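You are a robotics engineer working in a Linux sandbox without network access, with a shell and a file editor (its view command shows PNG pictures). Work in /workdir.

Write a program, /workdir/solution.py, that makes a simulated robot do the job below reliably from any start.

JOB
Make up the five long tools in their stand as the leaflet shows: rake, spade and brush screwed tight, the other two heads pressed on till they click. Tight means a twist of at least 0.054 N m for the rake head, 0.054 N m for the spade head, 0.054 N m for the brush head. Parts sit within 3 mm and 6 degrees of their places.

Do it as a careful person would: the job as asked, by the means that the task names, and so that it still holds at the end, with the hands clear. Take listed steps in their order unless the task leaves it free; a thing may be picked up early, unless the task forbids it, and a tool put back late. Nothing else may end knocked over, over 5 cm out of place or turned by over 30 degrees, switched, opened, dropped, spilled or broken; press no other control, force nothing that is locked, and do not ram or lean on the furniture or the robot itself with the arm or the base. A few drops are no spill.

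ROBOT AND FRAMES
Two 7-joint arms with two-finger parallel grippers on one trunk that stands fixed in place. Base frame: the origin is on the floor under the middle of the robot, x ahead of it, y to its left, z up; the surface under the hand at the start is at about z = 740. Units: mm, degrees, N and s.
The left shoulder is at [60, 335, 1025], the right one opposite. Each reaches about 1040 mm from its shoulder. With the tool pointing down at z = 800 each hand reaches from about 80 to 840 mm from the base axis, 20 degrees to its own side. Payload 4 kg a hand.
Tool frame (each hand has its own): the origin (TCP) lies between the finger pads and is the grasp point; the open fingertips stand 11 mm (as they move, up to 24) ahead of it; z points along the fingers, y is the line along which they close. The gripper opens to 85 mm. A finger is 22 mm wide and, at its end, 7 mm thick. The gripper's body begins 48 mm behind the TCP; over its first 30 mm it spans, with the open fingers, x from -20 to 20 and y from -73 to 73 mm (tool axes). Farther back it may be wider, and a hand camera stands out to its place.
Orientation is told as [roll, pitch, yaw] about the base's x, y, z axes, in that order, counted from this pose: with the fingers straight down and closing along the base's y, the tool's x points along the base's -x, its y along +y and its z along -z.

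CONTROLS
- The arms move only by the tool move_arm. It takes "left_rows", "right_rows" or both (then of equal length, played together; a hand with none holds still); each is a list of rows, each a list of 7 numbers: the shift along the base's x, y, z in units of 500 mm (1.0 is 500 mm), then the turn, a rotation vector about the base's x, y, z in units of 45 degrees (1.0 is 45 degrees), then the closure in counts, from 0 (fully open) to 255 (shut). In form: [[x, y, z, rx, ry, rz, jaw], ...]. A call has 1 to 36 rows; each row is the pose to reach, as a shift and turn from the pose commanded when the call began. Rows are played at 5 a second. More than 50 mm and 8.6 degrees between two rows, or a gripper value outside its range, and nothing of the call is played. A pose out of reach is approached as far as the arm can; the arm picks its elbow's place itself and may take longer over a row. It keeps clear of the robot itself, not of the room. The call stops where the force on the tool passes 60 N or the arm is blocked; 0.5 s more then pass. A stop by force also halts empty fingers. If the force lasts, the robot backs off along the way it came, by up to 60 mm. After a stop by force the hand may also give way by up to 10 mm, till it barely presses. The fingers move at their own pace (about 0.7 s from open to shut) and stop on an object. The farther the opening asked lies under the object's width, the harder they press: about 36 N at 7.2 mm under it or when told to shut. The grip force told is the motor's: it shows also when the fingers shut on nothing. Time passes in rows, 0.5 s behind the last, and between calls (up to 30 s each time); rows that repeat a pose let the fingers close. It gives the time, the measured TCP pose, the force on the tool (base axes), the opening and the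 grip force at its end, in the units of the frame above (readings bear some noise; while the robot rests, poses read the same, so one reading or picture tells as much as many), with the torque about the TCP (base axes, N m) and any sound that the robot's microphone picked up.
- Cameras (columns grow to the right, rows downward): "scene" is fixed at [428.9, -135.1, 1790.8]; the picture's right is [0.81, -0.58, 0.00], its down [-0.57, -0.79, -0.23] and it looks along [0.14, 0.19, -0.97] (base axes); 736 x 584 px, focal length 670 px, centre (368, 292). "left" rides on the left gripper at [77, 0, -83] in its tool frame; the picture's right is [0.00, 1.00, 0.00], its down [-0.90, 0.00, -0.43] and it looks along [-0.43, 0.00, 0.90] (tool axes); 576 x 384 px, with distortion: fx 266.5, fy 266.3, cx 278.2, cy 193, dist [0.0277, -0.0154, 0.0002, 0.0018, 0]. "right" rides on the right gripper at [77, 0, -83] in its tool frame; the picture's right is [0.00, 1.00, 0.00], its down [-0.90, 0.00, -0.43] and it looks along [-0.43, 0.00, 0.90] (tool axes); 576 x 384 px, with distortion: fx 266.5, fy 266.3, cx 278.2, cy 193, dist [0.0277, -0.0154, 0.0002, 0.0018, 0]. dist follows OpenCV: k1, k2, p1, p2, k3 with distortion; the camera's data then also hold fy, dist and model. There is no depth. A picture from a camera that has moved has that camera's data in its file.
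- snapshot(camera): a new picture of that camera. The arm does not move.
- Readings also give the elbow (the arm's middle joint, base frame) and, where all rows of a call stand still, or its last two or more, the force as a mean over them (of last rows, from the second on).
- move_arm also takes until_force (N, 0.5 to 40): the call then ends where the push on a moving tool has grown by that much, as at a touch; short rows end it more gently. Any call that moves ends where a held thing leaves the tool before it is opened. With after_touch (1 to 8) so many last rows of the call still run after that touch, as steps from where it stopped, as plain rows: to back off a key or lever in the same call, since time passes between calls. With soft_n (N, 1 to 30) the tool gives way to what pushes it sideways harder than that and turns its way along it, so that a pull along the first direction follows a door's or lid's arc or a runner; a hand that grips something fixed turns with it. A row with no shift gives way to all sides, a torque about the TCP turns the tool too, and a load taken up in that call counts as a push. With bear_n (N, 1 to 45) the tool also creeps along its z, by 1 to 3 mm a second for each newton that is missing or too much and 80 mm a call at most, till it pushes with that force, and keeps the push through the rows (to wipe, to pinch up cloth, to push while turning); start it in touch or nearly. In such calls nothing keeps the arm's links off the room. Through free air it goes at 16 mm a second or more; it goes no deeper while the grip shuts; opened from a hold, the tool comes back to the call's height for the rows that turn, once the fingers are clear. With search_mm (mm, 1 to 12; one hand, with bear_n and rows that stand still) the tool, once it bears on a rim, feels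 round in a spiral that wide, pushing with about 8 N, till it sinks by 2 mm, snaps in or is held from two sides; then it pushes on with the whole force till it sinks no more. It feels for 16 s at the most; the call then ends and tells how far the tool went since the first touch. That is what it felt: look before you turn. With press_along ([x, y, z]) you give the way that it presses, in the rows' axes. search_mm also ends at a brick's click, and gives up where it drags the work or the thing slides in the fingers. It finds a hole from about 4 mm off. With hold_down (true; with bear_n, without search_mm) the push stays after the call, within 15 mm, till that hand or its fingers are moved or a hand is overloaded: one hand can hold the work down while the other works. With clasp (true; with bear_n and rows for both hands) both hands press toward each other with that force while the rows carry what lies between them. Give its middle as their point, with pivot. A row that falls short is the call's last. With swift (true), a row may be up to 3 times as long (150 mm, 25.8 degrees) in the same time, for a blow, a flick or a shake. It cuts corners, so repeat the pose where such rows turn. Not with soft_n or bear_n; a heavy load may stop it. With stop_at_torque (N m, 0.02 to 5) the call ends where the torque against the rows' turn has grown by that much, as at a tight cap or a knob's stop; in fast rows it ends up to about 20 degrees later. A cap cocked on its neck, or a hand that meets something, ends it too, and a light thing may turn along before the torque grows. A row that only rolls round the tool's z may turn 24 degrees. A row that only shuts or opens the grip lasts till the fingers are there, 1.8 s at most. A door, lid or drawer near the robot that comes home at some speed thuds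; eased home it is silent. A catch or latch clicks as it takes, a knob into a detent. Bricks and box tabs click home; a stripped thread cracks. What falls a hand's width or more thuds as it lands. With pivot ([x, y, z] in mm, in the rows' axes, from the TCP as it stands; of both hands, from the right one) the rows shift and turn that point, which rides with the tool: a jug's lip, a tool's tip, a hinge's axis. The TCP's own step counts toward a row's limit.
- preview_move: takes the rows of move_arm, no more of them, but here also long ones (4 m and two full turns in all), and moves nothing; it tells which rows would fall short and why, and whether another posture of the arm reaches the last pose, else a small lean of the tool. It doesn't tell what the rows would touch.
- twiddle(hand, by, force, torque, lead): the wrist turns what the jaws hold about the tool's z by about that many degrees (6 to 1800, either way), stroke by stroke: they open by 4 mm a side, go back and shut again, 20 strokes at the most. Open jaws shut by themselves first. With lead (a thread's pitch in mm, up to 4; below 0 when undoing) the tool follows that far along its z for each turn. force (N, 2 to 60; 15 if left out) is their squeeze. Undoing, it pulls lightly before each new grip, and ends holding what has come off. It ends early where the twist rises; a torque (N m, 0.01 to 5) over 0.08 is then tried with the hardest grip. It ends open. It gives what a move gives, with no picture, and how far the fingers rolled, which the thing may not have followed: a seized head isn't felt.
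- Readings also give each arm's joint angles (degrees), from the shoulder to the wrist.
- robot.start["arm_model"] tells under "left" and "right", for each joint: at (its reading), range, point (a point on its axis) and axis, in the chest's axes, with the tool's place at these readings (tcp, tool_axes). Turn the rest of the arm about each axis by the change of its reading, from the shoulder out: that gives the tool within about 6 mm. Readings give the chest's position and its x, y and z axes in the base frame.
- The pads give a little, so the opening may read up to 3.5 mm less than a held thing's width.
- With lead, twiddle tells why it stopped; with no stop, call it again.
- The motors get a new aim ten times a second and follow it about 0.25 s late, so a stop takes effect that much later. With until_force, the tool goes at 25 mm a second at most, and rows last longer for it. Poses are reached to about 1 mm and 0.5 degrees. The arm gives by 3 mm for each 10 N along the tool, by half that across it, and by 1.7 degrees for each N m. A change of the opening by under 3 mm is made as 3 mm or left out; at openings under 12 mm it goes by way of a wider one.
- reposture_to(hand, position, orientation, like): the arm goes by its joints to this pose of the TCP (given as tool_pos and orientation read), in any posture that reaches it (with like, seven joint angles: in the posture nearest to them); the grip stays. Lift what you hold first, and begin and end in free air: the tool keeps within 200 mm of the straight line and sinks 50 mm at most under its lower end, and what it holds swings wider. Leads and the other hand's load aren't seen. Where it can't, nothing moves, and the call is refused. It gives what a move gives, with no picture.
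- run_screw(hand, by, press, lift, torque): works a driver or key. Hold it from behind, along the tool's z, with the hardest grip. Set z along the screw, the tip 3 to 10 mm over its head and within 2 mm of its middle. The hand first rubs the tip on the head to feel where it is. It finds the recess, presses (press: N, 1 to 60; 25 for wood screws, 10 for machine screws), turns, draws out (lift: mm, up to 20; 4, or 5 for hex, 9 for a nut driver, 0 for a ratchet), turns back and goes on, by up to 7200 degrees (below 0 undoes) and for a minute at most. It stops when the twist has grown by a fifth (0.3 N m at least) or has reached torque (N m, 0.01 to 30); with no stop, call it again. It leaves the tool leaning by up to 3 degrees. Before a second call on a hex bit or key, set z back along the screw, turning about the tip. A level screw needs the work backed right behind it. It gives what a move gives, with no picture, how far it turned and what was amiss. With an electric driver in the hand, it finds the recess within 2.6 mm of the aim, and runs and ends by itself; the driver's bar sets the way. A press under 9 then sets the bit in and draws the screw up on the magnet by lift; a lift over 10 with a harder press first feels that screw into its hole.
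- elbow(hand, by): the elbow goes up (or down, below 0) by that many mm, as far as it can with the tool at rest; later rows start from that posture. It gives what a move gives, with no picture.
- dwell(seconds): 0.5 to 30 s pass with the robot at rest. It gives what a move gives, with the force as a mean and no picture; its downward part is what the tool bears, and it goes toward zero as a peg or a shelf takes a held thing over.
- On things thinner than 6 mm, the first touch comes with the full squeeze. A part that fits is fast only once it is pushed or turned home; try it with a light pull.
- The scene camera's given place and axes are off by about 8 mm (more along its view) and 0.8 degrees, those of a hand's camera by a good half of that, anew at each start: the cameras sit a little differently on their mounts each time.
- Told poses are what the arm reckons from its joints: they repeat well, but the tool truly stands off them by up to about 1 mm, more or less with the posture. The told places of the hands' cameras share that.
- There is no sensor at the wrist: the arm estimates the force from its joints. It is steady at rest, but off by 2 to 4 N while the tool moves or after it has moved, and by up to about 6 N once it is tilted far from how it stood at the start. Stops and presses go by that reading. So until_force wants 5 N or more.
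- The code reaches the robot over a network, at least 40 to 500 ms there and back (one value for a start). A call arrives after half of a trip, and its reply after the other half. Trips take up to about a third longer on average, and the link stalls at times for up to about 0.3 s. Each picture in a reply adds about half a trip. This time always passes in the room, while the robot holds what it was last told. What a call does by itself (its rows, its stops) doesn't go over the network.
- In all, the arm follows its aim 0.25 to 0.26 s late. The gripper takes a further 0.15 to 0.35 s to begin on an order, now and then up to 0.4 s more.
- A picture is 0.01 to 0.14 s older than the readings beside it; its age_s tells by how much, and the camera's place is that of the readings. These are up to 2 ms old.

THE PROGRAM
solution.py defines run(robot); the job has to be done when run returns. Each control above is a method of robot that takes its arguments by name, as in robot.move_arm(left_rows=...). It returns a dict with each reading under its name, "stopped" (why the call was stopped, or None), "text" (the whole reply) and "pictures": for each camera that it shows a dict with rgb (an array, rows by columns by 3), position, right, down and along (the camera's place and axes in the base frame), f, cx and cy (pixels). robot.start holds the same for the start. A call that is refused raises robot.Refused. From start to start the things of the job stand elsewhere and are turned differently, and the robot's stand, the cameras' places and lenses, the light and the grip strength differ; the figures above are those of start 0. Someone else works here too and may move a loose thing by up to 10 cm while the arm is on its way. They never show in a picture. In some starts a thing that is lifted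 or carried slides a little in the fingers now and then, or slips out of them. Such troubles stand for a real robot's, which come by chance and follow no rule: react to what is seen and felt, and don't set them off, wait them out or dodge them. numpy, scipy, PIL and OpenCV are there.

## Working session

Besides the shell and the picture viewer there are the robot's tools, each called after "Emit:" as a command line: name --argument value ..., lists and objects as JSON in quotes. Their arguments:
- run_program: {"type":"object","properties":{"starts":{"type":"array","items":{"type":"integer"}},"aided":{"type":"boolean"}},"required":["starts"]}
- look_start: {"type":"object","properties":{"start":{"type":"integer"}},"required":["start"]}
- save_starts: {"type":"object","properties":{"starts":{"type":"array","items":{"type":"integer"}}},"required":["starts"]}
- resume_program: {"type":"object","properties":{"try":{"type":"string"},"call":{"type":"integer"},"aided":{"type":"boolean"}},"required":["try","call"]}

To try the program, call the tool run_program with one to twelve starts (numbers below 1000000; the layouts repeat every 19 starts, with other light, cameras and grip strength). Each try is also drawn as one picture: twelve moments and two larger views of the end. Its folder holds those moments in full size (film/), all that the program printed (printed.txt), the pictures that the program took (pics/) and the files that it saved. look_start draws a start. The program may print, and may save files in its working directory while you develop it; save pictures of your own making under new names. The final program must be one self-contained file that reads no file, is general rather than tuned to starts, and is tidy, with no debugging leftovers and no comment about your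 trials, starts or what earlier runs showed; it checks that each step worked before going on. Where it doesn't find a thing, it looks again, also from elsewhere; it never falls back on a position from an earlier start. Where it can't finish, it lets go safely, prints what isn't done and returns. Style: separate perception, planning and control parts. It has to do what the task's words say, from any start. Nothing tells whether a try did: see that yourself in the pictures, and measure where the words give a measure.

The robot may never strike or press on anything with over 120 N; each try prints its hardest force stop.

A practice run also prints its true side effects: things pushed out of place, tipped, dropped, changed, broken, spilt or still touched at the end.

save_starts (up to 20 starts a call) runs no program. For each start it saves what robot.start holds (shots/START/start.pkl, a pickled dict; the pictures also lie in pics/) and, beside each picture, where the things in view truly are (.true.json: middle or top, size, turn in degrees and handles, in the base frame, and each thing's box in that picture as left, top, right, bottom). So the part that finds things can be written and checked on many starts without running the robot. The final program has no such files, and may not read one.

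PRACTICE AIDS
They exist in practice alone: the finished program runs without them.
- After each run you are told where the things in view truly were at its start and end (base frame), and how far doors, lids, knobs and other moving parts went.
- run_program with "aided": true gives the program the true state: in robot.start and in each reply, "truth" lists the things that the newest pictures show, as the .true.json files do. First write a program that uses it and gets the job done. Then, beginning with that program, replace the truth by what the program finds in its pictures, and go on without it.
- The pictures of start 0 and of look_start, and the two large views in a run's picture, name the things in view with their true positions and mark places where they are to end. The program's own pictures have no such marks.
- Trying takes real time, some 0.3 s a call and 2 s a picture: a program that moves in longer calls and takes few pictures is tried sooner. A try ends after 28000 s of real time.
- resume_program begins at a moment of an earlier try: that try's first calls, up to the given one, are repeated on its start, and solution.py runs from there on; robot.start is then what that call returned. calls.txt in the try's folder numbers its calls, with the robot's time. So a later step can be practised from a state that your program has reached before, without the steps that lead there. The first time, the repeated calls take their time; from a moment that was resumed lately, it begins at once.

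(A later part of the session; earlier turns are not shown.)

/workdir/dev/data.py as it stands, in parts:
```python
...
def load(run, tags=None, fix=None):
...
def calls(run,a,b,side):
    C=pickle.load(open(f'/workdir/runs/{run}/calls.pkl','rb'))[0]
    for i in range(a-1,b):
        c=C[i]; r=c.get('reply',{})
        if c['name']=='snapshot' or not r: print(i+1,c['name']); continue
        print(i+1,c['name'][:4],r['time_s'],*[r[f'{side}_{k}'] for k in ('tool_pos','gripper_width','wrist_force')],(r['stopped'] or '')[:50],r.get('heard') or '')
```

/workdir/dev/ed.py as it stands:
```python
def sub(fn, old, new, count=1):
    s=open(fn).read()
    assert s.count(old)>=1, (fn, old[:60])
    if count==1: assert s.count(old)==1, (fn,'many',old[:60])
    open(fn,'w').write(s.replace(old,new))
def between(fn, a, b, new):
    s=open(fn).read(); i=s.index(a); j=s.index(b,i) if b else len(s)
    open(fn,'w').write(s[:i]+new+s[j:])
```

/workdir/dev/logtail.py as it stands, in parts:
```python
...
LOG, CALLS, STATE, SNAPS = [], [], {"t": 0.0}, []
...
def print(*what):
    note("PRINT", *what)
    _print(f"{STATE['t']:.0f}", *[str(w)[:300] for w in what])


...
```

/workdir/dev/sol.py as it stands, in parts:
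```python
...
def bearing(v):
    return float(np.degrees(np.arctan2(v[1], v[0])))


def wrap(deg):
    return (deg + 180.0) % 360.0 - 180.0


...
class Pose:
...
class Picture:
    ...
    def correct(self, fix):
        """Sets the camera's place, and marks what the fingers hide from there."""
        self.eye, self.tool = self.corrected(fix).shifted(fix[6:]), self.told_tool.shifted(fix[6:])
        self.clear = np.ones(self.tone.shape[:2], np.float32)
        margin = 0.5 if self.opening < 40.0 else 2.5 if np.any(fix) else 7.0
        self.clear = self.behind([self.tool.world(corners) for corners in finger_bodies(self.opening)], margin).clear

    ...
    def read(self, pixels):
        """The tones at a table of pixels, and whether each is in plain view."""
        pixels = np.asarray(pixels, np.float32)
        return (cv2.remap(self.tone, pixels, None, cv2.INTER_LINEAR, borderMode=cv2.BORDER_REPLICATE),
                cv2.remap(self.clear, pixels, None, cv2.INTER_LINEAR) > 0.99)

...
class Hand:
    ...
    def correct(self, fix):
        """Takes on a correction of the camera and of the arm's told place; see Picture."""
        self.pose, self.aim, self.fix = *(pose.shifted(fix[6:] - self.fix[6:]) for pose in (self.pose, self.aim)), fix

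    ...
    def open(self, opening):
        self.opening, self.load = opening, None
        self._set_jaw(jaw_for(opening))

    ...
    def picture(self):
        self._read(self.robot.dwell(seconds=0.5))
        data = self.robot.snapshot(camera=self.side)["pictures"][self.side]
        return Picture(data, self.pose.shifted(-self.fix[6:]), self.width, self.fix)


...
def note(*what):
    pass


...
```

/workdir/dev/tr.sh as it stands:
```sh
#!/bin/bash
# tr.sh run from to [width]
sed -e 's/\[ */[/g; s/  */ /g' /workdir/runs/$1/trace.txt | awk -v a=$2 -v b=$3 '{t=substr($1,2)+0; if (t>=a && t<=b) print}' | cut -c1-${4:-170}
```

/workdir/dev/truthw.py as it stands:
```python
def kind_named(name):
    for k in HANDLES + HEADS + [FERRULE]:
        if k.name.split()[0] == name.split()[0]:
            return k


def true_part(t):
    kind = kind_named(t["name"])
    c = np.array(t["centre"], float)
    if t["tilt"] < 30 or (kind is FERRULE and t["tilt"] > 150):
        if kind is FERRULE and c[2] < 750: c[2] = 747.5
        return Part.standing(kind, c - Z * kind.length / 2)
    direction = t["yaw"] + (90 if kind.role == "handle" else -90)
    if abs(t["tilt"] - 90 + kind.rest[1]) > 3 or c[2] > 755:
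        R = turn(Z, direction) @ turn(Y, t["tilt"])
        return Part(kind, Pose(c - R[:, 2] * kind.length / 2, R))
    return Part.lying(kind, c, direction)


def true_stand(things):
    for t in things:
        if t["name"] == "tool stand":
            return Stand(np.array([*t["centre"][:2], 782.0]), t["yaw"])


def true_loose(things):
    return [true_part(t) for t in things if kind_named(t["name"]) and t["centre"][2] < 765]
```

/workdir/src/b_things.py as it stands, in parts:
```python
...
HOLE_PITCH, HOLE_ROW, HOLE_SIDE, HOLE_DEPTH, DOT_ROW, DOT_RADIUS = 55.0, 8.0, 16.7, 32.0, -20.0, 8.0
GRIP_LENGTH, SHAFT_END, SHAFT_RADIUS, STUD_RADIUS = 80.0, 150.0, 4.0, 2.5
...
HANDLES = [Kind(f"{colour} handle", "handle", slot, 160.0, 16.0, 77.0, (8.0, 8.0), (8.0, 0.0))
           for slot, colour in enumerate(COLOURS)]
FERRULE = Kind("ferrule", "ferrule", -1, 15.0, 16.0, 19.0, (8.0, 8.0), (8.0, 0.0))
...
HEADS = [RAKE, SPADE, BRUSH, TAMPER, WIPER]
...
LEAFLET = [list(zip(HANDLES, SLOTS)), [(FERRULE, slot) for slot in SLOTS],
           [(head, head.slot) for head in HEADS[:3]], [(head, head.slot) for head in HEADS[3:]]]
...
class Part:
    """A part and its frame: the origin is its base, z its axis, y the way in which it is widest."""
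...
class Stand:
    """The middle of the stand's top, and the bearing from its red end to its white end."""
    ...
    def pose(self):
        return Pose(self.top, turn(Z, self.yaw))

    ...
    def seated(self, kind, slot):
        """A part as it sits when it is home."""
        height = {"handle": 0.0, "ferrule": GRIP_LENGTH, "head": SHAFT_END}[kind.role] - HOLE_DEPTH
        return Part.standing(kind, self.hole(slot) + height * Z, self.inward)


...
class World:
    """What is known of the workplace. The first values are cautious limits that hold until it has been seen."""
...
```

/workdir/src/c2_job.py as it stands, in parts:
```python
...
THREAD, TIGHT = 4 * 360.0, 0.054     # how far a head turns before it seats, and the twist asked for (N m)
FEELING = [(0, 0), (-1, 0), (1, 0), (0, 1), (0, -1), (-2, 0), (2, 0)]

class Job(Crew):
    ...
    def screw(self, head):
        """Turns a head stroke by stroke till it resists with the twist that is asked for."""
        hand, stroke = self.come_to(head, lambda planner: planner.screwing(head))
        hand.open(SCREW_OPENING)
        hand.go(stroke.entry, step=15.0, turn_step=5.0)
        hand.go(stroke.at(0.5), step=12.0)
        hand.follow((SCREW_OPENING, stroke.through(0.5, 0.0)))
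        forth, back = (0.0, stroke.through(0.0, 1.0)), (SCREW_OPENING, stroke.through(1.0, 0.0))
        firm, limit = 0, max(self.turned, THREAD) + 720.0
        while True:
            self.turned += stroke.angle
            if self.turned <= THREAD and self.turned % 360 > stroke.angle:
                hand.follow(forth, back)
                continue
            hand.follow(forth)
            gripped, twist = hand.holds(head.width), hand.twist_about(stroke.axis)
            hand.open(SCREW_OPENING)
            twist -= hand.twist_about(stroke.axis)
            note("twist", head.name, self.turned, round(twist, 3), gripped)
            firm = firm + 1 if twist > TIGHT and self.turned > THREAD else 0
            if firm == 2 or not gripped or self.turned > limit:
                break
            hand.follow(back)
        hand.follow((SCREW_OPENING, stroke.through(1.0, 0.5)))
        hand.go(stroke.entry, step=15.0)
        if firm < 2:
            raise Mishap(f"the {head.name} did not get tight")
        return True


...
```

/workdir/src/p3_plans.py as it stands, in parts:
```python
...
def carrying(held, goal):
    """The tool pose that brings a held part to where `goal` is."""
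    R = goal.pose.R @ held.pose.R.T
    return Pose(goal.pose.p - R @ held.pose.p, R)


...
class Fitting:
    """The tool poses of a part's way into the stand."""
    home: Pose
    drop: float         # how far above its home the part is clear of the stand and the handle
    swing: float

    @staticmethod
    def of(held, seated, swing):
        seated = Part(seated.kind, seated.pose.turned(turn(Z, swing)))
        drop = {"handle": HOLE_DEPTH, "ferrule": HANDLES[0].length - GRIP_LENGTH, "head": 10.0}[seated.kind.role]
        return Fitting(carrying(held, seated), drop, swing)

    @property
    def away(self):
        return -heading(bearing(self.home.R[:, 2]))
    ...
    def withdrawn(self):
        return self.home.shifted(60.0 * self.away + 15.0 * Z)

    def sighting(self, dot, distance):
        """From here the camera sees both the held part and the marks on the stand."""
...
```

```bash
cd /workdir/dev; cat res1.py; cat build.py; cat drops.py | head -60; tail -5 logtail.py; tail -3 ../runs/030_start53/calls.txt
```

```text
ARM=b'\x80\x04\x95\xad\x06\x00\x00\x00\x00\x00\x00}\x94(\x8c\x04left\x94}\x94(\x8c\x02at\x94]\x94(G@\x13(\xf5\xc2\x8f\\)G@@tz\xe1G\xae\x14G\xc0A\x02\x8f\\(\xf5\xc3G@Q\xc7\xae\x14z\xe1HG@1\xe8\xf5\xc2\x8f\\)G@TE\x1e\xb8Q\xeb\x85G@a\xd8\xf5\xc2\x8f\\)e\x8c\x05range\x94]\x94(]\x94(G\xc0e\xe0\x00\x00\x00\x00\x00G@e\xe0\x00\x00\x00\x00\x00e]\x94(G\xc0_\x80\x00\x00\x00\x00\x00G@_\x80\x00\x00\x00\x00\x00e]\x94(G\xc0e\xe0\x00\x00\x00\x00\x00G@e\xe0\x00\x00\x00\x00\x00e]\x94(G@\x00\x00\x00\x00\x00\x00\x00G@b \x00\x00\x00\x00\x00e]\x94(G\xc0e\xe0\x00\x00\x00\x00\x00G@e\xe0\x00\x00\x00\x00\x00e]\x94(G\xc0]@\x00\x00\x00\x00\x00G@]@\x00\x00\x00\x00\x00e]\x94(G\xc0e\xe0\x00\x00\x00\x00\x00G@e\xe0\x00\x00\x00\x00\x00ee\x8c\x05point\x94]\x94(]\x94(G@N\x00\x00\x00\x00\x00\x00G@t\xa0\x00\x00\x00\x00\x00G\xc0`\x0c\xcc\xcc\xcc\xcc\xcde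]\x94(G@N@\x00\x00\x00\x00\x00G@t\xf6fffffG\x00\x00\x00\x00\x00\x00\x00\x00e]\x94(G@e\xdc\xcc\xcc\xcc\xcc\xcdG@t\xc333333G@f\x1333333e]\x94(G@q\xd6fffffG@s\xd9\x99\x99\x99\x99\x9aG@v333333e]\x94(G@{\xe0\x00\x00\x00\x00\x00G@g\x8333333G@tNfffffe]\x94(G@\x80\x89\x99\x99\x99\x99\x9aG@_,\xcc\xcc\xcc\xcc\xcdG@sI\x99\x99\x99\x99\x9ae]\x94(G@\x80\x89\x99\x99\x99\x99\x9aG@_ \x00\x00\x00\x00\x00G@a\xa333333ee\x8c\x04axis\x94]\x94(]\x94(G\x00\x00\x00\x00\x00\x00\x00\x00G\x00\x00\x00\x00\x00\x00\x00\x00G\xbf\xf0\x00\x00\x00\x00\x00\x00e]\x94(G?\xb5`A\x897K\xc7G?\xef\xe3S\xf7\xce\xd9\x17G\x00\x00\x00\x00\x00\x00\x00\x00e]\x94(G?\xe1S&\x17\xc1\xbd\xa5G\xbf\xa7>\xab6z\x0f\x91G?\xea\xdd/\x1a\x9f\xbewe]\x94(G?\xe11\x8f\xc5\x04\x81oG?\xe9,\xa5zxl"G\xbf\xd3t\xbcj~\xf9\xdbe]\x94(G?\xe9/\xecV\xd5\xcf\xabG\xbf\xe3\x1cC,\xa5zxG\xbf\xc3\xc6\xa7\xef\x9d\xb2-e]\x94(G?\xe3X\x10bM\xd2\xf2G?\xe9}\xbfH\x7f\xcb\x92G\xbf*6\xe2\xeb\x1cC-e]\x94(G?3\xa9*0U2aG\xbf@bM\xd2\xf1\xa9\xfcG\xbf\xf0\x00\x00\x00\x00\x00\x00ee\x8c\x06slides\x94]\x94(\x89\x89\x89\x89\x89\x89\x89e\x8c\x03tcp\x94]\x94(G@\x80\x89\x99\x99\x99\x99\x9aG@_\x19\x99\x99\x99\x99\x9aG\xbf\xec\xcc\xcc\xcc\xcc\xcc\xcde\x8c\ttool_axes\x94]\x94(]\x94(G\xbf\xf0\x00\x00\x00\x00\x00\x00G\xbf@bM\xd2\xf1\xa9\xfcG\xbf3\xa9*0U2ae]\x94(G\xbf@bM\xd2\xf1\xa9\xfcG?\xf0\x00\x00\x00\x00\x00\x00G\xbf@bM\xd2\xf1\xa9\xfce]\x94(G?3\xa9*0U2aG\xbf@bM\xd2\xf1\xa9\xfcG\xbf\xf0\x00\x00\x00\x00\x00\x00eeu\x8c\x05right\x94}\x94(h\x03]\x94(G\xc07Q\xeb\x85\x1e\xb8RG@?aG\xae\x14z\xe1G\xc0M\xde\xb8Q\xeb\x85\x1fG@UQG\xae\x14z\xe1G@;=p\xa3\xd7\n=G@S\xb7\xae\x14z\xe1HG@a\xc0\xf5\xc2\x8f\\)eh\x05]\x94(]\x94(G\xc0e\xe0\x00\x00\x00\x00\x00G@e\xe0\x00\x00\x00\x00\x00e]\x94(G\xc0_\x80\x00\x00\x00\x00\x00G@_\x80\x00\x00\x00\x00\x00e]\x94(G\xc0e\xe0\x00\x00\x00\x00\x00G@e\xe0\x00\x00\x00\x00\x00e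]\x94(G@\x00\x00\x00\x00\x00\x00\x00G@b \x00\x00\x00\x00\x00e]\x94(G\xc0e\xe0\x00\x00\x00\x00\x00G@e\xe0\x00\x00\x00\x00\x00e]\x94(G\xc0]@\x00\x00\x00\x00\x00G@]@\x00\x00\x00\x00\x00e]\x94(G\xc0e\xe0\x00\x00\x00\x00\x00G@e\xe0\x00\x00\x00\x00\x00eeh\x0e]\x94(]\x94(G@N\x00\x00\x00\x00\x00\x00G\xc0t\xa0\x00\x00\x00\x00\x00G\xc0`\x0c\xcc\xcc\xcc\xcc\xcde]\x94(G@L\xf333333G\xc0t\xeefffffG\x00\x00\x00\x00\x00\x00\x00\x00e]\x94(G@c\x80\x00\x00\x00\x00\x00G\xc0x\x0333333G@fs33333e]\x94(G@o\xb0\x00\x00\x00\x00\x00G\xc0zk33333G@v\xa1\x99\x99\x99\x99\x9ae]\x94(G@y\xbc\xcc\xcc\xcc\xcc\xcdG\xc0rA\x99\x99\x99\x99\x9aG@tQ\x99\x99\x99\x99\x9ae]\x94(G@~\xdb33333G\xc0l\x80\x00\x00\x00\x00\x00G@s\x0efffffe]\x94(G@~\xdc\xcc\xcc\xcc\xcc\xcdG\xc0ls33333G@a,\xcc\xcc\xcc\xcc\xcdeeh\x17]\x94(]\x94(G\x00\x00\x00\x00\x00\x00\x00\x00G\x00\x00\x00\x00\x00\x00\x00\x00G?\xf0\x00\x00\x00\x00\x00\x00e]\x94(G?\xd9Vl\xf4\x1f!-G?\xedb\xb6\xae}VmG\x00\x00\x00\x00\x00\x00\x00\x00e]\x94(G\xbf\xde\x9a\xd4,<\x9e\xedG?\xcaa|\x1b\xdaQ\x1aG\xbf\xebQ\x82\xa9\x93\x0b\xe1e]\x94(G\xbf\xde\x90\xff\x97$tTG?\xe8&\x80\x9dIQ\x83G?\xdc\xc9\x85\xf0oiDe]\x94(G\xbf\xe8\xc3\xc9\xee\xcb\xfb\x16G\xbf\xe3Q\x82\xa9\x93\x0b\xe1G?\xc8u\xf6\xfd!\xff.e]\x94(G\xbf\xe3\xae\x14z\xe1G\xaeG?\xe9<6\x114\x04\xeaG?C\xa9*0U2ae]\x94(G\xbfS\xa9*0U2aG\xbf[\xdaQ\x19\xce\x07_G?\xf0\x00\x00\x00\x00\x00\x00eeh ]\x94(\x89\x89\x89\x89\x89\x89\x89eh"]\x94(G@~\xdefffffG\xc0li\x99\x99\x99\x99\x9aG\xc0\x12ffffffeh$]\x94(]\x94(G\xbf\xf0\x00\x00\x00\x00\x00\x00G?3\xa9*0U2aG\xbfS\xa9*0U2ae]\x94(G?3\xa9*0U2aG?\xf0\x00\x00\x00\x00\x00\x00G?[\xdaQ\x19\xce\x07_e]\x94(G?S\xa9*0U2aG?[\xdaQ\x19\xce\x07_G\xbf\xf0\x00\x00\x00\x00\x00\x00eeuu.'
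SAVED=b'\x80\x04\x95a\x04\x00\x00\x00\x00\x00\x00}\x94(\x8c\x05loose\x94]\x94(\x8c\x05spade\x94\x8c\x16numpy._core.multiarray\x94\x8c\x0c_reconstruct\x94\x93\x94\x8c\x05numpy\x94\x8c\x07ndarray\x94\x93\x94K\x00\x85\x94C\x01b\x94\x87\x94R\x94(K\x01K\x03\x85\x94h\x07\x8c\x05dtype\x94\x93\x94\x8c\x02f8\x94\x89\x88\x87\x94R\x94(K\x03\x8c\x01<\x94NNNJ\xff\xff\xff\xffJ\xff\xff\xff\xffK\x00t\x94b\x89C\x18\x83r\n\xaf\x0f\x93\x83@\xb3\xe0E\xa6R\xb9l\xc033333g\x87@\x94t\x94bh\x06h\tK\x00\x85\x94h\x0b\x87\x94R\x94(K\x01K\x03K\x03\x86\x94h\x13\x89CH|\x83\x97\xc9\x8e\xf9\xc3\xbf(Qjm\x8f\xdb\xb1\xbfYN\xb3\xean\x87\xef?c\xd21Y2Y\x86\xbf\xf7\xffpq\x0b\xec\xef?\xf4\x85l\xdaF\xa3\xb1?\\\xe4/\x94$\x9b\xef\xbf\x00\x00\x00\x00\x00\x00\x00\x00vS\xa8g\x0b\x06\xc4\xbf\x94t\x94b\x87\x94\x8c\x05brush\x94h\x06h\tK\x00\x85\x94h\x0b\x87\x94R\x94(K\x01K\x03\x85\x94h\x13\x89C\x18\xde"\x99\xfb\xde\x88\x81@\xef\xa1\xa4\xdb\xaa\x98i\xc0\x00\x00\x00\x00\x00V\x87@\x94t\x94bh\x06h\tK\x00\x85\x94h\x0b\x87\x94R\x94(K\x01K\x03K\x03\x86\x94h\x13\x89CH\x02T\x97\xa4~w\x83?\xdc/\xae\xa8c\xd6\xea\xbf m_\xe1\x00m\xe1?\xe3\xfc\xa3\xac\xe8\xf9\x8d?\x1ewp\xd7\xaem\xe1?\xf5K;\xc8W\xd5\xea?\x8a\xaf\xf5\x97\xc0\xfe\xef\xbf\x00\x00\x00\x00\x00\x00\x00\x00\x10\xdd\x89+\x0b\xdf\x91?\x94t\x94b\x87\x94\x8c\x06tamper\x94h\x06h\tK\x00\x85\x94h\x0b\x87\x94R\x94(K\x01K\x03\x85\x94h\x13\x89C\x18\xc6\x8f\r\xd4\x17\x85\x85@;i\xf3!\x13\xcdu\xc033333_\x87@\x94t\x94bh\x06h\tK\x00\x85\x94h\x0b\x87\x94R\x94(K\x01K\x03K\x03\x86\x94h\x13\x89CH\x9c\x9d\xe0\xdfM\xa9b?\x8a\xaf\xf5\x97\xc0\xfe\xef\xbf\xe2\x9b\xd0K\xe7\xb7\x91?\xfa\xc9\xf1Kn\xb4\xc0?\x10\xdd\x89+\x0b\xdf\x91?\xba\x8bk\xe6\xad\xb8\xef?\x9bh\xec\x92\xea\xb9\xef\xbf\x00\x00\x00\x00\x00\x00\x00\x00\xd2\xa2m\x0f\x15\xb5\xc0?\x94t\x94b\x87\x94\x8c\x05wiper\x94h\x06h\tK\x00\x85\x94h\x0b\x87\x94R\x94(K\x01K\x03\x85\x94h\x13\x89C\x18\xaa(\xb3i\xcaI\x80@\'\xd7087\x13t\xc0\x00\x00\x00\x00\x00`\x87@\x94t\x94bh\x06h\tK\x00\x85\x94h\x0b\x87\x94R\x94(K\x01K\x03K\x03\x86\x94h\x13\x89CHy\x940\xa9F\xb0\xaf<\x19\x9e\x8d\x96l\xd0\xc1\xbfy\x940\xa9F\xb0\xef?\x19\x9e\x8d\x96l\xd0\x81<y\x940\xa9F\xb0\xef?\x19\x9e\x8d\x96l\xd0\xc1?\xff\xff\xff\xff\xff\xff\xef\xbf\x00\x00\x00\x00\x00\x00\x00\x00\xff\xff\xff\xff\xff\xff\xaf<\x94t\x94b\x87\x94e\x8c\x06fitted\x94\x8f\x94(\x8c\x06handle\x94K\x00\x86\x94\x8c\x07ferrule\x94K\x02\x86\x94hMK\x03\x86\x94hMK\x01\x86\x94hKK\x02\x86\x94hMK\x04\x86\x94h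MK\x00\x86\x94hKK\x01\x86\x94hKK\x04\x86\x94hKK\x03\x86\x94\x90\x8c\x05stand\x94h\x06h\tK\x00\x85\x94h\x0b\x87\x94R\x94(K\x01K\x03\x85\x94h\x13\x89C\x18\x00\x00\x00\x00\x00\xc8\x85@\x00\x00\x00\x00\x00\x80@\xc0\x00\x00\x00\x00\x00p\x88@\x94t\x94bG\xc0X\x00\x00\x00\x00\x00\x00\x86\x94\x8c\x06limits\x94(h\x04\x8c\x06scalar\x94\x93\x94h\x10\x8c\x02f8\x94\x89\x88\x87\x94R\x94(K\x03h\x14NNNJ\xff\xff\xff\xffJ\xff\xff\xff\xffK\x00t\x94bC\x08\x00\x00\x00\x00\x00px@\x94\x86\x94R\x94M\xea\x01hahdC\x08\x00\x00\x00\x00\x00\x10v\xc0\x94\x86\x94R\x94h\x06h\tK\x00\x85\x94h\x0b\x87\x94R\x94(K\x01K\x02\x85\x94h\x13\x89C\x10\xc1\x0b\x81\xea\xe3\t\x8b@`\xa4:\xac\x18\xe2K@\x94t\x94bG\xc0\x10\x00\x00\x00\x00\x00\x00G@j\xe0\x00\x00\x00\x00\x00\x87\x94t\x94u.'

def undump(d):
    return None if d is None else Part([k for k in HANDLES+HEADS+[FERRULE] if k.name==d[0]][0], Pose(d[1], d[2]))
Fitting.sighting = property(lambda self: self.above.shifted(8.0 * Z + 30.0 * self.away + 30.0 * np.cross(Z, self.away)))
def _run(self):
    e = pickle.loads(SAVED)
    self.world = World(*e["limits"], stand=Stand(*e["stand"]), loose=[undump(d) for d in e["loose"]], fitted=e["fitted"] | {("head", 0)})
    h = self.busy = self.right
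    h.jaw, h.opening = 185.0, 23.5
    h.go(h.aim.shifted(-60 * heading(self.world.stand.inward) + 15 * Z), step=15.0)
    self.inspect(h, RAKE, 0)
    self.screw(RAKE, self.world.stand.seated(RAKE, 0).pose.p + [-0.5, -0.6, 0])
    self.inspect(h, RAKE, 0)
    for kind in (SPADE, BRUSH):
        self.fit(kind, kind.slot)
Job.run = _run
_run1 = run
def run(robot):
    robot.start["arm_model"] = robot.start.get("arm_model") or pickle.loads(ARM)
    _run1(robot)
import sys
order=['a_geom','b_things','s1_picture','s2_stand','s3_room','s4_parts','p1_space','kin','p2_motion','p3_plans','c1_hand','c2_job']
import os
def source(tails=()):
    s=''.join(open(f'/workdir/src/{n}.py').read() for n in order if os.path.exists(f'/workdir/src/{n}.py'))
    for t in tails: s+='\n\n'+open(f'/workdir/dev/{t}.py').read()
    return s
if __name__=='__main__':
    s=source(sys.argv[1:]); compile(s,'solution.py','exec'); open('/workdir/solution.py','w').write(s)
    open('/workdir/dev/sol.py','w').write(source())
    print(len(s.splitlines()),'lines')
def _drop(self, kind, slot, rng):
    parts = [p for p in self.world.loose if p.kind is kind and any(p is q for q in self.fresh)]
    for part in parts:
        plan = self.best(lambda planner: planner.pick_and_fit(part, slot))
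        if plan: break
    else:
        return
    hand = plan[0]
    self.pick(part, *plan)
    _, fitting, postures = self.planner(hand).fit(hand.load, slot)
    u = rng.uniform(0.1, 1.0)
    if u < 0.5:
        other = self.other(hand)
        legs = Reach(hand.chain, obstacles(self.world) + arm_blocks(other.chain, other.q), hand.opening, hand.load).route(hand.q, postures[0])
        at = rng.uniform(0.1, 1) * len(legs)
        for leg in legs[:int(at)]: hand.swing(leg)
        hand.swing(hand.q + (at % 1) * (legs[int(at)] - hand.q))
    else:
        self.travel(hand, postures)
        if u > 0.7: hand.go(between(hand.aim, fitting.approach, 11)[min(10, int((u - 0.7) * 100))], step=15.0, turn_step=5.0)
        if u > 0.8: hand.go(between(fitting.approach, fitting.entry, 11)[min(10, int((u - 0.8) * 75))], step=15.0)
    held = hand.load.carried_to(hand.pose)
    hand.open(kind.width + 4.0)
    hand.robot.dwell(seconds=2.0)
    hand.open(50.0)
    hand.go(hand.aim.shifted(-60.0 * hand.aim.R[:, 2] + 30 * Z), step=15.0)
    self.look([look_pose(held.middle * [1, 1, 0] + [20, 0, TABLE], h, 0.0, lean) for h in (400.0, 350.0) for lean in (25.0, 35.0, 45.0)], hand)
    known = [p.middle for p in self.world.loose + self.world.in_stand()]
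    new = [t for t in STATE["reply"]["truth"] if kind_named(t["name"]) and np.linalg.norm(np.array(known) - t["centre"], axis=1).min() > 9]
    note("DROP", kind.name, f"u {u:.2f} from", (self.world.stand.pose.local(held.middle) + [0, 0, 42]).round(), "->",
         [(t["name"][:7], (self.world.stand.pose.local(t["centre"]) + [0, 0, 42]).round().tolist(), t["tilt"]) for t in new])
    self.world.loose += [true_part(t) for t in new]


def _run(self):
    self.survey()
    rng = np.random.default_rng(int(abs(self.world.stand.top[0] * 1000)))
    self.fresh = list(self.world.loose)
    slots = rng.permutation(5)
    for slot in slots[:3]:
        with suppress(Mishap): self.make_up(HANDLES[slot], slot)
    steps = [(HANDLES[s], s) for s in slots[3:]] + [(k, rng.choice(slots[:3])) for k in [FERRULE] * 3 + HEADS]
    for i in [*(2 + rng.permutation(8))[:6], 0, 1]:
        try: _drop(self, *steps[i], rng)
        except Mishap as m:
            note("mishap", m)
            with suppress(Mishap): self.let_go()
        except Exception: note(traceback.format_exc())
    for n in range(2): self.look_round(n)


Job.run = _run
        _print(traceback.format_exc()[-1500:])
    finally:
        print(f"end, cpu {time.process_time() - _T0:.0f}, {len(LOG)} pictures")
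        pickle.dump(LOG, open("log.pkl", "wb"))
        pickle.dump((CALLS, SNAPS, robot.start.get("arm_model")), open("calls.pkl", "wb"))
798 1538.2 s reposture_to
799 1539.1 s reposture_to
800 1539.9 s reposture_to
```

```bash
cd /workdir/src; cp -r ../src ../src_v4; PYTHONPATH=../dev python - <<'E'
from ed import *
sub('p3_plans.py','''    swing: float

    @staticmethod''','''    rise: float         # how far the open fingers go up as they leave; they duck under the bulk of a head
    swing: float

    @staticmethod''')
sub('p3_plans.py','''        drop = {"handle": HOLE_DEPTH, "ferrule": HANDLES[0].length - GRIP_LENGTH, "head": 10.0}[seated.kind.role]
        return Fitting(carrying(held, seated), drop, swing)''','''        drop, rise = {"handle": (HOLE_DEPTH, 15.0), "ferrule": (HANDLES[0].length - GRIP_LENGTH, 15.0),
                      "head": (10.0, -15.0)}[seated.kind.role]
        return Fitting(carrying(held, seated), drop, rise, swing)''')
sub('p3_plans.py','60.0 * self.away + 15.0 * Z)\n\n    def sighting','60.0 * self.away + self.rise * Z)\n\n    def sighting')
sub('c2_job.py','''            firm = firm + 1 if twist > TIGHT and self.turned > THREAD else 0
            if firm == 2 or''','''            firm = firm + 1 if twist > TIGHT and self.turned > THREAD else max(firm - 1, 0)
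            if firm == SURE or''')
sub('c2_job.py','if firm < 2:','if firm < SURE:')
sub('c2_job.py','max(self.turned, THREAD) + 720.0','max(self.turned, THREAD) + 900.0')
sub('c2_job.py','''FEELING =''','''SURE = 3                             # the torque reading is noisy: by so many, firm strokes must outnumber slack ones
FEELING =''')
E
cd ../dev; cat > mkres.py <<'E'
# mkres.py run:kindname[:n] ... -> tail res.py; prints the calls to resume at
import sys,pickle,base64,zlib
out=[]
for a in sys.argv[1:]:
    run,name,*n=a.split(':'); n=int(n[0]) if n else 0
    C,S,arm=pickle.load(open(f'/workdir/runs/{run}/calls.pkl','rb'))
    lines=[l for l in open(f'/workdir/runs/{run}/trace.txt') if '] make_up' in l]
    idx=[i for i,l in enumerate(lines) if f'make_up {name}' in l][n]
    s=S[idx]; c=s['call']
    r=C[c-1]['reply']
    refused=sum('refused' in x for x in C[:c])
    print(run,name,'call',c,'refused before',refused,open(f'/workdir/runs/{run}/calls.txt').read().splitlines()[c-1],r['time_s'])
    out.append((r['left_joint angles']+r['right_joint angles'],s,arm))
blob=base64.b64encode(zlib.compress(pickle.dumps(out))).decode()
open('res.py','w').write(f'''import base64, zlib
RES = pickle.loads(zlib.decompress(base64.b64decode("{blob}")))
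def undump(d):
    return None if d is None else Part([k for k in HANDLES+HEADS+[FERRULE] if k.name==d[0]][0], Pose(d[1], d[2]))
def _survey(self):
    e = STATE["snap"]
    self.world = World(*e["limits"], stand=Stand(*e["stand"]), loose=[undump(d) for d in e["loose"]], fitted=set(e["fitted"]))
    self.done = {{(k, s) for panel in LEAFLET for k, s in panel if (k.name, s) in e["done"]}}
    for h in self.hands:
        d = e["hands"][h.side]; h.jaw, h.opening = d["jaw"], d["opening"]; h.correct(d["fix"])
        if e["busy"] == h.side: self.busy = h
Job.survey = _survey
Job.clear_the_way = lambda self: None
_run1 = run
def run(robot):
    q = np.array(robot.start["left_joint angles"] + robot.start["right_joint angles"])
    _, STATE["snap"], arm = min(RES, key=lambda r: np.abs(q - r[0]).sum())
    robot.start["arm_model"] = robot.start.get("arm_model") or arm
    _run1(robot)
''')
E
python mkres.py 030_start53:wiper 030_start33:wiper 030_start93:wiper 029_start11:wiper; python build.py logtail res
```

```text
Traceback (most recent call last):
  File "/workdir/dev/mkres.py", line 12, in <module>
    print(run,name,'call',c,'refused before',refused,open(f'/workdir/runs/{run}/calls.txt').read().splitlines()[c-1],r['time_s'])
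                                                                                                                     ~^^^^^^^^^^
KeyError: 'time_s'
Traceback (most recent call last):
  File "/workdir/dev/build.py", line 9, in <module>
    s=source(sys.argv[1:]); compile(s,'solution.py','exec'); open('/workdir/solution.py','w').write(s)
  File "/workdir/dev/build.py", line 6, in source
    for t in tails: s+='\n\n'+open(f'/workdir/dev/{t}.py').read()
                              ~~~~^^^^^^^^^^^^^^^^^^^^^^^^
FileNotFoundError: [Errno 2] No such file or directory: '/workdir/dev/res.py'
```

```bash
cd /workdir/dev; python - <<'E'
s=open('mkres.py').read()
s=s.replace("s=S[idx]; c=s['call']\n","s=S[idx]; c=s['call']\n    while C[c-1]['name']=='snapshot': c-=1\n")
open('mkres.py','w').write(s)
E
python mkres.py 030_start53:wiper 030_start33:wiper 030_start93:wiper 029_start11:wiper; python build.py logtail res
```

```text
030_start53 wiper call 748 refused before 0 748 1459.7 s dwell 1459.7
030_start33 wiper call 733 refused before 2 733 1471.1 s move_arm 1469.2
030_start93 wiper call 739 refused before 4 739 1628.3 s reposture_to 1619.5
029_start11 wiper call 767 refused before 0 767 1621.9 s dwell 1621.9
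2360 lines
```

```bash
cd /workdir/dev; sed -i 's/print(run,name,.call.,c,/c-=refused; print(run,name,"call",c,/' mkres.py; python mkres.py 030_start53:wiper 030_start33:wiper 030_start93:wiper 029_start11:wiper; python build.py logtail res
```

```text
030_start53 wiper call 748 refused before 0 748 1459.7 s dwell 1459.7
030_start33 wiper call 731 refused before 2 731 1469.2 s dwell 1469.2
030_start93 wiper call 735 refused before 4 735 1619.5 s dwell 1619.5
029_start11 wiper call 767 refused before 0 767 1621.9 s dwell 1621.9
2360 lines
```

Emit:
resume_program --try "030_start33" --call 731 --aided true

```text
start 33: the program ran to its end; ended at 1537 s after 45 calls; force stops 0; side effects: none; picture: runs/031_start33/film.png
truly, at the start (base frame, mm): tool stand middle [649.0, 60.0, 761.0], turned -92.0 degrees; red tool handle middle [490.0, -9.0, 748.0], turned -84.0 degrees; ferrule middle [638.0, 341.0, 747.0], turned -96.0 degrees; yellow tool handle middle [493.0, 154.0, 748.0], turned -85.0 degrees; ferrule middle [419.0, 337.0, 747.0], turned 22.0 degrees; green tool handle middle [495.0, -50.0, 748.0], turned -90.0 degrees; ferrule middle [751.0, 50.0, 747.0], turned 24.0 degrees; blue tool handle middle [498.0, 89.0, 748.0], turned -88.0 degrees; ferrule middle [744.0, 184.0, 747.0], turned 53.0 degrees; white tool handle middle [477.0, 42.0, 748.0], turned -91.0 degrees; ferrule middle [441.0, 253.0, 747.0], turned -53.0 degrees; rake head middle [417.0, -197.0, 745.0], turned -170.0 degrees; spade head middle [644.0, -156.0, 745.0], turned -135.0 degrees; brush head middle [535.0, -299.0, 747.0], turned 107.0 degrees; tamper head middle [418.0, -138.0, 752.0], turned -152.0 degrees; wiper head middle [551.0, -150.0, 748.0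], turned -32.0 degrees
truly, at the end (base frame, mm): tool stand middle [649.0, 60.0, 761.0], turned -92.0 degrees; red tool handle middle [661.0, 170.0, 830.0], turned -94.0 degrees; ferrule middle [657.0, 61.0, 837.0], turned -145.0 degrees; yellow tool handle middle [659.0, 115.0, 830.0], turned -94.0 degrees; ferrule middle [652.0, -50.0, 837.0], turned -55.0 degrees; green tool handle middle [657.0, 60.0, 830.0], turned -93.0 degrees; ferrule middle [659.0, 115.0, 837.0], turned 110.0 degrees; blue tool handle middle [655.0, 5.0, 830.0], turned -92.0 degrees; ferrule middle [661.0, 170.0, 837.0], turned 140.0 degrees; white tool handle middle [653.0, -50.0, 830.0], turned -92.0 degrees; ferrule middle [654.0, 5.0, 837.0], turned -115.0 degrees; rake head middle [661.0, 170.0, 922.0], turned 88.0 degrees; spade head middle [659.0, 115.0, 926.0], turned 80.0 degrees; brush head middle [657.0, 60.0, 920.0], turned 165.0 degrees; tamper head middle [655.0, 5.0, 921.0], turned 166.0 degrees; wiper head middle [653.0, -50.0, 923.0], turned 88.0 degrees
1537 All five tools are made up.
1537 end, cpu 2, 5 pictures
```

```bash
cd /workdir/dev; python - <<'E'
from data import *
for run in sorted(glob.glob('/workdir/runs/0[23][0789]_*')):
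    if not os.path.exists(run+'/log.pkl'): continue
    L=pickle.load(open(f'{run}/log.pkl','rb'))
    out=[]
    for name,col in (('rake','red'),('spade','yellow')):
        seq=[]
        for i,e in enumerate(L):
            if e.get('task') and e['task'][0]==name and e['tag'] in('come_to','inspect'):
                g=lambda n:[t for t in e['truth'] if t['name'].startswith(n)]
                if g(name) and g('tool') and g(col): seq.append(f"{wrap(2*(g(name)[0]['yaw']-g('tool')[0]['yaw']))/2:.0f}/{wrap(4*(g(col)[0]['yaw']-g('tool')[0]['yaw']))/4:.0f}@{g(name)[0]['centre'][2]:.0f}")
        out.append(name+' '+' '.join(seq))
    if any(len(o)>7 for o in out): print(os.path.basename(run),' | '.join(out))
E
```

```text
028_start12 rake 0/0@925 -2/-2@922 | spade -9/0@929 -12/-2@926
028_start2 rake -1/0@925 2/3@922 | spade -11/0@929 -13/-2@926
028_start4 rake -2/0@925 -5/-2@922 | spade 8/-1@929 7/-2@926
028_start7 rake 0/0@925 -1/-1@922 | spade 7/0@929 7/-1@926
029_start10 rake -2/0@925 -3/-1@922 | spade -35/0@929 -36/-2@926
029_start11 rake 7/0@925 9/2@922 | spade 17/0@929 16/-1@926
029_start12 rake -12/0@925 -10/0@922 | spade -8/0@929 -11/-2@926
029_start3 rake -5/0@925 -4/0@922 | spade -8/1@929 -12/-2@926
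029_start8 rake -1/0@925 -2/-1@922 | spade -14/0@929 -16/-2@926
030_start32 rake 0/0@925 -2/-2@922 | spade -2/0@929 -5/-2@926
030_start33 rake 9/1@925 5/-2@922 | spade -3/0@929 -5/-2@926
030_start37 rake 3/1@925 1/-2@922 | spade -4/0@929 -6/-1@926
030_start43 rake -3/0@925 -1/0@922 -1/0@922 -1/1@922 | spade 2/0@929 -1/-3@926
030_start53 rake 8/1@925 5/0@922 | spade 1/-1@929 0/-2@926
030_start63 rake 3/0@925 2/-1@922 | spade 0/0@929 0/0@926
030_start73 rake 1/0@925 -1/-2@922 | spade 6/0@929 4/-3@926
030_start85 rake 4/0@925 4/0@922 | spade 7/0@929 5/-2@926
030_start93 rake -1/0@925 -1/0@922 | spade 4/0@929 1/-2@926
```

Emit:
resume_program --try "030_start53" --call 748 --aided true

```text
start 53: the program ran to its end; ended at 1539 s after 51 calls; force stops 0; side effects: none; picture: runs/032_start53/film.png
truly, at the start (base frame, mm): tool stand middle [721.0, 13.0, 761.0], turned -103.0 degrees; red tool handle middle [546.0, -40.0, 748.0], turned -96.0 degrees; ferrule middle [610.0, 239.0, 747.0], turned -44.0 degrees; yellow tool handle middle [540.0, 101.0, 748.0], turned -102.0 degrees; ferrule middle [644.0, 273.0, 747.0], turned 1.0 degrees; green tool handle middle [602.0, -170.0, 748.0], turned -95.0 degrees; ferrule middle [488.0, 193.0, 747.0], turned 171.0 degrees; blue tool handle middle [528.0, 34.0, 748.0], turned -88.0 degrees; ferrule middle [663.0, 225.0, 747.0], turned -54.0 degrees; white tool handle middle [545.0, 0.0, 748.0], turned -90.0 degrees; ferrule middle [735.0, 259.0, 747.0], turned 143.0 degrees; rake head middle [790.0, -322.0, 745.0], turned 4.0 degrees; spade head middle [472.0, -171.0, 745.0], turned 148.0 degrees; brush head middle [715.0, -313.0, 747.0], turned -163.0 degrees; tamper head middle [544.0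, -251.0, 751.0], turned -105.0 degrees; wiper head middle [627.0, -332.0, 748.0], turned 114.0 degrees
truly, at the end (base frame, mm): tool stand middle [721.0, 13.0, 761.0], turned -104.0 degrees; red tool handle middle [754.0, 119.0, 830.0], turned -103.0 degrees; ferrule middle [729.0, 12.0, 837.0], turned -72.0 degrees; yellow tool handle middle [741.0, 65.0, 830.0], turned -105.0 degrees; ferrule middle [715.0, -42.0, 837.0], turned -43.0 degrees; green tool handle middle [729.0, 11.0, 830.0], turned -105.0 degrees; ferrule middle [703.0, -95.0, 837.0], turned 158.0 degrees; blue tool handle middle [715.0, -42.0, 830.0], turned -104.0 degrees; ferrule middle [754.0, 119.0, 837.0], turned -66.0 degrees; white tool handle middle [702.0, -96.0, 830.0], turned -104.0 degrees; ferrule middle [741.0, 65.0, 837.0], turned 98.0 degrees; rake head middle [754.0, 119.0, 922.0], turned 82.0 degrees; spade head middle [741.0, 65.0, 926.0], turned 77.0 degrees; tamper head middle [715.0, -42.0, 921.0], turned 157.0 degrees; wiper head middle [703.0, -96.0, 923.0], turned 86.0 degrees
1539 All five tools are made up.
1539 end, cpu 2, 5 pictures
```

```bash
cd /workdir/dev; cat > peek.py <<'E'
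def _peek(hand, what):
    task = STATE.get("task")
    if not task or task[0] not in ("wiper", "rake", "spade") or not STATE.get("fitting"): return
    pic = hand.picture()
    g = lambda n: [t for t in pic.truth if t["name"].startswith(n)]
    note("PEEK", what, [(t["centre"], t["yaw"], t["tilt"]) for t in g(task[0])], "hand", round(bearing(hand.pose.R[:, 1]), 1), hand.pose.p.round(1), hand.width, hand.force)
def _after(name):
    f = getattr(Hand, name)
    def g(self, *a, **k):
        r = f(self, *a, **k); _peek(self, name); return r
    setattr(Hand, name, g)
for _n in ("sink", "open", "go"): _after(_n)
_fit0 = Job.fit
def _fit(self, *a):
    STATE["fitting"] = True
    try: return _fit0(self, *a)
    finally: STATE["fitting"] = False
Job.fit = _fit
E
python build.py logtail peek res; ./tr.sh 032_start53 0 9999 | tail -16
```

```text
2380 lines
[1480s c13 p1] fit wiper 4 
[1481s c15 p2] refit_held q 0.69 moved [1. -0.6 0.6] 0.0deg w 14.0 err [-0.7 -0.3 -0.6] tilt 90
[1491s c20 p3] refit_held q 0.62 moved [-1. 0.1 -0.5] 0.0deg w 14.0 err [1.2 0. -1.4] tilt 28
[1491s c20 p3] refit_stand err [-0.4 0.8] z 781.7 yaw 0.6
[1498s c24 p3] sink -> touch of 28.0 at 13.0 N: tcp [685.69140249 -91.45619141 910.77592772] f [-0.4 2.6 -0.1] w 13.7 base z 907.6
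[1504s c30 p3] sink -> touch of 28.0 at 13.0 N: tcp [688.59140249 -92.55619141 905.57592772] f [0.6 2.2 1.5] w 13.7 base z 902.3
[1507s c32 p3] press 
[1512s c36 p4] refit_stand err [-0.7 0.8] z 782.0 yaw 0.6
[1512s c36 p4] refit_seated q 0.64 h 4.6 true err [-0.3 -0.1 -4. ] tilt 0 yaw 10
[1521s c40 p4] heard snap
[1521s c40 p4] sink -> touch of 51.4 at 28.0 N: tcp [686.59140249 -90.45619141 961.07592772] f [-0.8 2.5 1.7] w 0.0
[1528s c46 p5] refit_stand err [-0.6 0.7] z 781.8 yaw 0.6
[1528s c46 p5] refit_seated q 0.63 h -0.2 true err [-0.3 0.8 -0.2] tilt 0 yaw 10
[1528s c46 p5] finish 
[1539s c51 p5] PRINT All five tools are made up.
[1539s c51 p5] PRINT end, cpu 2, 5 pictures
```

Emit:
resume_program --try "030_start53" --call 748 --aided true

```text
start 53: the program ran to its end; ended at 1549 s after 68 calls; force stops 0; side effects: none; picture: runs/033_start53/film.png
truly, at the start (base frame, mm): tool stand middle [721.0, 13.0, 761.0], turned -103.0 degrees; red tool handle middle [546.0, -40.0, 748.0], turned -96.0 degrees; ferrule middle [610.0, 239.0, 747.0], turned -44.0 degrees; yellow tool handle middle [540.0, 101.0, 748.0], turned -102.0 degrees; ferrule middle [644.0, 273.0, 747.0], turned 1.0 degrees; green tool handle middle [602.0, -170.0, 748.0], turned -95.0 degrees; ferrule middle [488.0, 193.0, 747.0], turned 171.0 degrees; blue tool handle middle [528.0, 34.0, 748.0], turned -88.0 degrees; ferrule middle [663.0, 225.0, 747.0], turned -54.0 degrees; white tool handle middle [545.0, 0.0, 748.0], turned -90.0 degrees; ferrule middle [735.0, 259.0, 747.0], turned 143.0 degrees; rake head middle [790.0, -322.0, 745.0], turned 4.0 degrees; spade head middle [472.0, -171.0, 745.0], turned 148.0 degrees; brush head middle [715.0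, -313.0, 747.0], turned -163.0 degrees; tamper head middle [544.0, -251.0, 751.0], turned -105.0 degrees; wiper head middle [627.0, -332.0, 748.0], turned 114.0 degrees
truly, at the end (base frame, mm): tool stand middle [721.0, 13.0, 761.0], turned -104.0 degrees; red tool handle middle [754.0, 119.0, 830.0], turned -103.0 degrees; ferrule middle [729.0, 12.0, 837.0], turned -72.0 degrees; yellow tool handle middle [741.0, 65.0, 830.0], turned -105.0 degrees; ferrule middle [715.0, -42.0, 837.0], turned -43.0 degrees; green tool handle middle [729.0, 11.0, 830.0], turned -105.0 degrees; ferrule middle [702.0, -95.0, 837.0], turned 158.0 degrees; blue tool handle middle [715.0, -42.0, 830.0], turned -104.0 degrees; ferrule middle [754.0, 119.0, 837.0], turned -66.0 degrees; white tool handle middle [702.0, -96.0, 830.0], turned -103.0 degrees; ferrule middle [741.0, 65.0, 837.0], turned 98.0 degrees; tamper head middle [715.0, -42.0, 921.0], turned 157.0 degrees; wiper head middle [703.0, -96.0, 923.0], turned 76.0 degrees
1549 All five tools are made up.
1549 end, cpu 1, 15 pictures
```

```bash
cd /workdir/dev; ./tr.sh 033_start53 0 9999 200 | tail -26
```

```text
[1480s c13 p1] fit wiper 4 
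[1481s c15 p2] refit_held q 0.69 moved [1.3 -0.1 0.8] 0.0deg w 14.0 err [0.3 0.1 -1. ] tilt 90
[1492s c20 p3] refit_held q 0.60 moved [-1.2 0.3 -0.7] 0.0deg w 14.0 err [1.4 -0.6 -1.5] tilt 28
[1492s c20 p3] refit_stand err [-0.8 0.7] z 781.8 yaw 0.6
[1495s c23 p4] PEEK go [([647.0, -82.0, 950.0], 76.0, 0)] hand -103.4 [631.5 -78. 929.5] 14.0 [-0.5 -0.1 -2.3]
[1498s c26 p5] PEEK go [([701.0, -95.0, 950.0], 76.0, 0)] hand -103.5 [684.8 -91.2 929.2] 14.0 [-0.1 2. 0.4]
[1499s c29 p6] PEEK go [([701.0, -95.0, 940.0], 76.0, 0)] hand -103.5 [684.9 -91. 919.5] 14.0 [-0.1 2.3 0.1]
[1502s c30 p6] sink -> touch of 28.0 at 13.0 N: tcp [685.09140249 -90.65619141 911.87592772] f [0. 2.1 1.1] w 14.0 base z 908.7
[1503s c32 p7] PEEK sink [([701.0, -94.0, 933.0], 76.0, 0)] hand -103.5 [685.3 -90.6 911.9] 14.0 [-0.3 2. 3.7]
[1505s c35 p8] PEEK go [([700.0, -95.0, 939.0], 76.0, 0)] hand -103.6 [684.8 -91.1 918.3] 14.0 [-0.7 0.8 -0.8]
[1507s c38 p9] PEEK go [([703.0, -95.0, 939.0], 77.0, 1)] hand -103.0 [687. -91.9 918.3] 14.0 [-0.9 1.4 -0.2]
[1509s c41 p10] PEEK go [([703.0, -95.0, 940.0], 76.0, 0)] hand -103.6 [687.4 -90.9 919.3] 14.0 [-1.8 1.1 -1. ]
[1511s c42 p10] sink -> touch of 28.0 at 13.0 N: tcp [687.59140249 -91.35619141 906.07592772] f [-0.6 0.7 2.8] w 14.0 base z 902.9
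[1512s c44 p11] PEEK sink [([702.0, -94.0, 927.0], 76.0, 0)] hand -103.7 [686.7 -90.5 906.2] 14.0 [0.4 1.4 2. ]
[1515s c47 p12] PEEK open [([703.0, -96.0, 927.0], 76.0, 0)] hand -103.7 [686.7 -90.5 906.2] 23.8 [0.5 1.4 1.4]
[1518s c50 p13] PEEK go [([703.0, -96.0, 927.0], 76.0, 0)] hand -103.7 [628.5 -77.1 891.3] 23.8 [1.4 2.1 1.3]
[1518s c50 p13] press 
[1523s c54 p14] refit_stand err [-0.4 1.1] z 781.7 yaw 0.6
[1523s c54 p14] refit_seated q 0.64 h 4.5 true err [-0.2 1.2 -4.3] tilt 0 yaw 0
[1531s c58 p14] heard snap
[1531s c58 p14] sink -> touch of 51.4 at 28.0 N: tcp [687.19140249 -90.15619141 960.97592772] f [-1.5 2. 3.2] w 0.0
[1538s c64 p15] refit_stand err [-0.8 0.8] z 781.8 yaw 0.6
[1538s c64 p15] refit_seated q 0.65 h -0.4 true err [-0.5 1. -0.2] tilt 0 yaw 0
[1538s c64 p15] finish 
[1549s c68 p15] PRINT All five tools are made up.
[1549s c68 p15] PRINT end, cpu 1, 15 pictures
```

```bash
cd /workdir/dev; sed -i 's/for _n in ("sink", "open", "go")/for _n in ("open",)/' peek.py; python build.py logtail peek res; python -c "
from data import *
calls('032_start53',21,36,'right')" | cut -c1-150
```

```text
2380 lines
21 move 1493.4 [631.1, -77.8, 928.2] 13.7 [-1.9, 0.9, -0.8]  
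22 move 1494.8 [684.4, -91.4, 928.4] 13.7 [-1.4, 0.7, -1.8]  
23 move 1495.5 [684.2, -91.3, 918.4] 13.7 [-1.0, 1.4, 0.7]  
24 move 1497.8 [684.9, -91.2, 910.0] 13.7 [-0.4, 2.6, -0.1] stopped in row 9 (right hand): the force on the to 
25 move 1498.6 [684.6, -91.4, 919.1] 13.7 [-0.9, 3.5, -1.2]  
26 move 1499.4 [686.2, -91.4, 919.6] 13.7 [-0.7, 2.1, -0.5]  
27 move 1500.2 [686.9, -92.4, 917.8] 13.7 [-1.4, 3.0, 1.0]  
28 move 1500.9 [686.8, -90.6, 917.7] 13.7 [-0.7, 2.2, 0.6]  
29 move 1501.7 [686.0, -91.8, 918.9] 13.7 [-0.6, 2.7, -0.5]  
30 move 1504.3 [687.8, -92.3, 904.8] 13.7 [0.6, 2.2, 1.5] stopped in row 10 (right hand): the force on the t 
31 move 1505.5 [686.3, -92.2, 904.6] 23.8 [0.7, 2.6, -0.9]  
32 move 1507.1 [628.0, -78.6, 889.4] 23.8 [0.2, 2.9, 0.5]  
33 repo 1509.4 [603.1, -70.9, 917.7] 23.8 [-0.2, 0.4, -0.7]  
34 move 1511.4 [602.9, -70.8, 918.0] 85.0 [-1.0, 1.4, -1.8]  
35 dwel 1512.5 [602.8, -70.8, 917.9] 85.0 [-1.1, 1.4, -1.7]  
36 snapshot
```

Emit:
resume_program --try "030_start53" --call 748 --aided true

```text
start 53: the program ran to its end; ended at 1540 s after 50 calls; force stops 0; side effects: none; picture: runs/034_start53/film.png
truly, at the start (base frame, mm): tool stand middle [721.0, 13.0, 761.0], turned -103.0 degrees; red tool handle middle [546.0, -40.0, 748.0], turned -96.0 degrees; ferrule middle [610.0, 239.0, 747.0], turned -44.0 degrees; yellow tool handle middle [540.0, 101.0, 748.0], turned -102.0 degrees; ferrule middle [644.0, 273.0, 747.0], turned 1.0 degrees; green tool handle middle [602.0, -170.0, 748.0], turned -95.0 degrees; ferrule middle [488.0, 193.0, 747.0], turned 171.0 degrees; blue tool handle middle [528.0, 34.0, 748.0], turned -88.0 degrees; ferrule middle [663.0, 225.0, 747.0], turned -54.0 degrees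; white tool handle middle [545.0, 0.0, 748.0], turned -90.0 degrees; ferrule middle [735.0, 259.0, 747.0], turned 143.0 degrees; rake head middle [790.0, -322.0, 745.0], turned 4.0 degrees; spade head middle [472.0, -171.0, 745.0], turned 148.0 degrees; brush head middle [715.0, -313.0, 747.0], turned -163.0 degrees; tamper head middle [544.0, -251.0, 751.0], turned -105.0 degrees; wiper head middle [627.0, -332.0, 748.0], turned 114.0 degrees
truly, at the end (base frame, mm): tool stand middle [721.0, 13.0, 761.0], turned -104.0 degrees; red tool handle middle [754.0, 119.0, 830.0], turned -103.0 degrees; ferrule middle [729.0, 12.0, 837.0], turned -72.0 degrees; yellow tool handle middle [741.0, 65.0, 830.0], turned -105.0 degrees; ferrule middle [715.0, -42.0, 837.0], turned -43.0 degrees; green tool handle middle [729.0, 11.0, 830.0], turned -105.0 degrees; ferrule middle [702.0, -96.0, 837.0], turned 158.0 degrees; blue tool handle middle [715.0, -42.0, 830.0], turned -104.0 degrees; ferrule middle [754.0, 119.0, 837.0], turned -66.0 degrees; white tool handle middle [702.0, -96.0, 830.0], turned -104.0 degrees; ferrule middle [741.0, 65.0, 837.0], turned 98.0 degrees; tamper head middle [715.0, -42.0, 921.0], turned 157.0 degrees; wiper head middle [702.0, -96.0, 923.0], turned 76.0 degrees
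1540 All five tools are made up.
1540 end, cpu 1, 6 pictures
```

```bash
cd /workdir/dev; ./tr.sh 034_start53 0 9999 200 | grep -E "PEEK|sink|seated"
```

```text
[1498s c24 p3] sink -> touch of 28.0 at 13.0 N: tcp [686.39140249 -91.15619141 904.87592772] f [1. 2.1 -1.3] w 14.0 base z 901.8
[1501s c27 p4] PEEK open [([703.0, -96.0, 923.0], 77.0, 0)] hand -103.5 [684.8 -91.3 905.1] 23.8 [0.4 0.5 0.1]
[1507s c32 p5] refit_seated q 0.65 h -0.0 true err [-0.1 0.9 -0.1] tilt 0 yaw 1
[1516s c37 p5] sink -> touch of 51.4 at 28.0 N: tcp [687.59140249 -90.65619141 960.87592772] f [-0.4 1.8 4.5] w 0.0
[1522s c39 p5] sink -> touch of 64.4 at 38.0 N: tcp [687.69140249 -89.75619141 960.57592772] f [0.2 2.8 3.3] w 0.0
[1528s c45 p6] refit_seated q 0.64 h -0.6 true err [1. 0.8 -0. ] tilt 0 yaw 0
```

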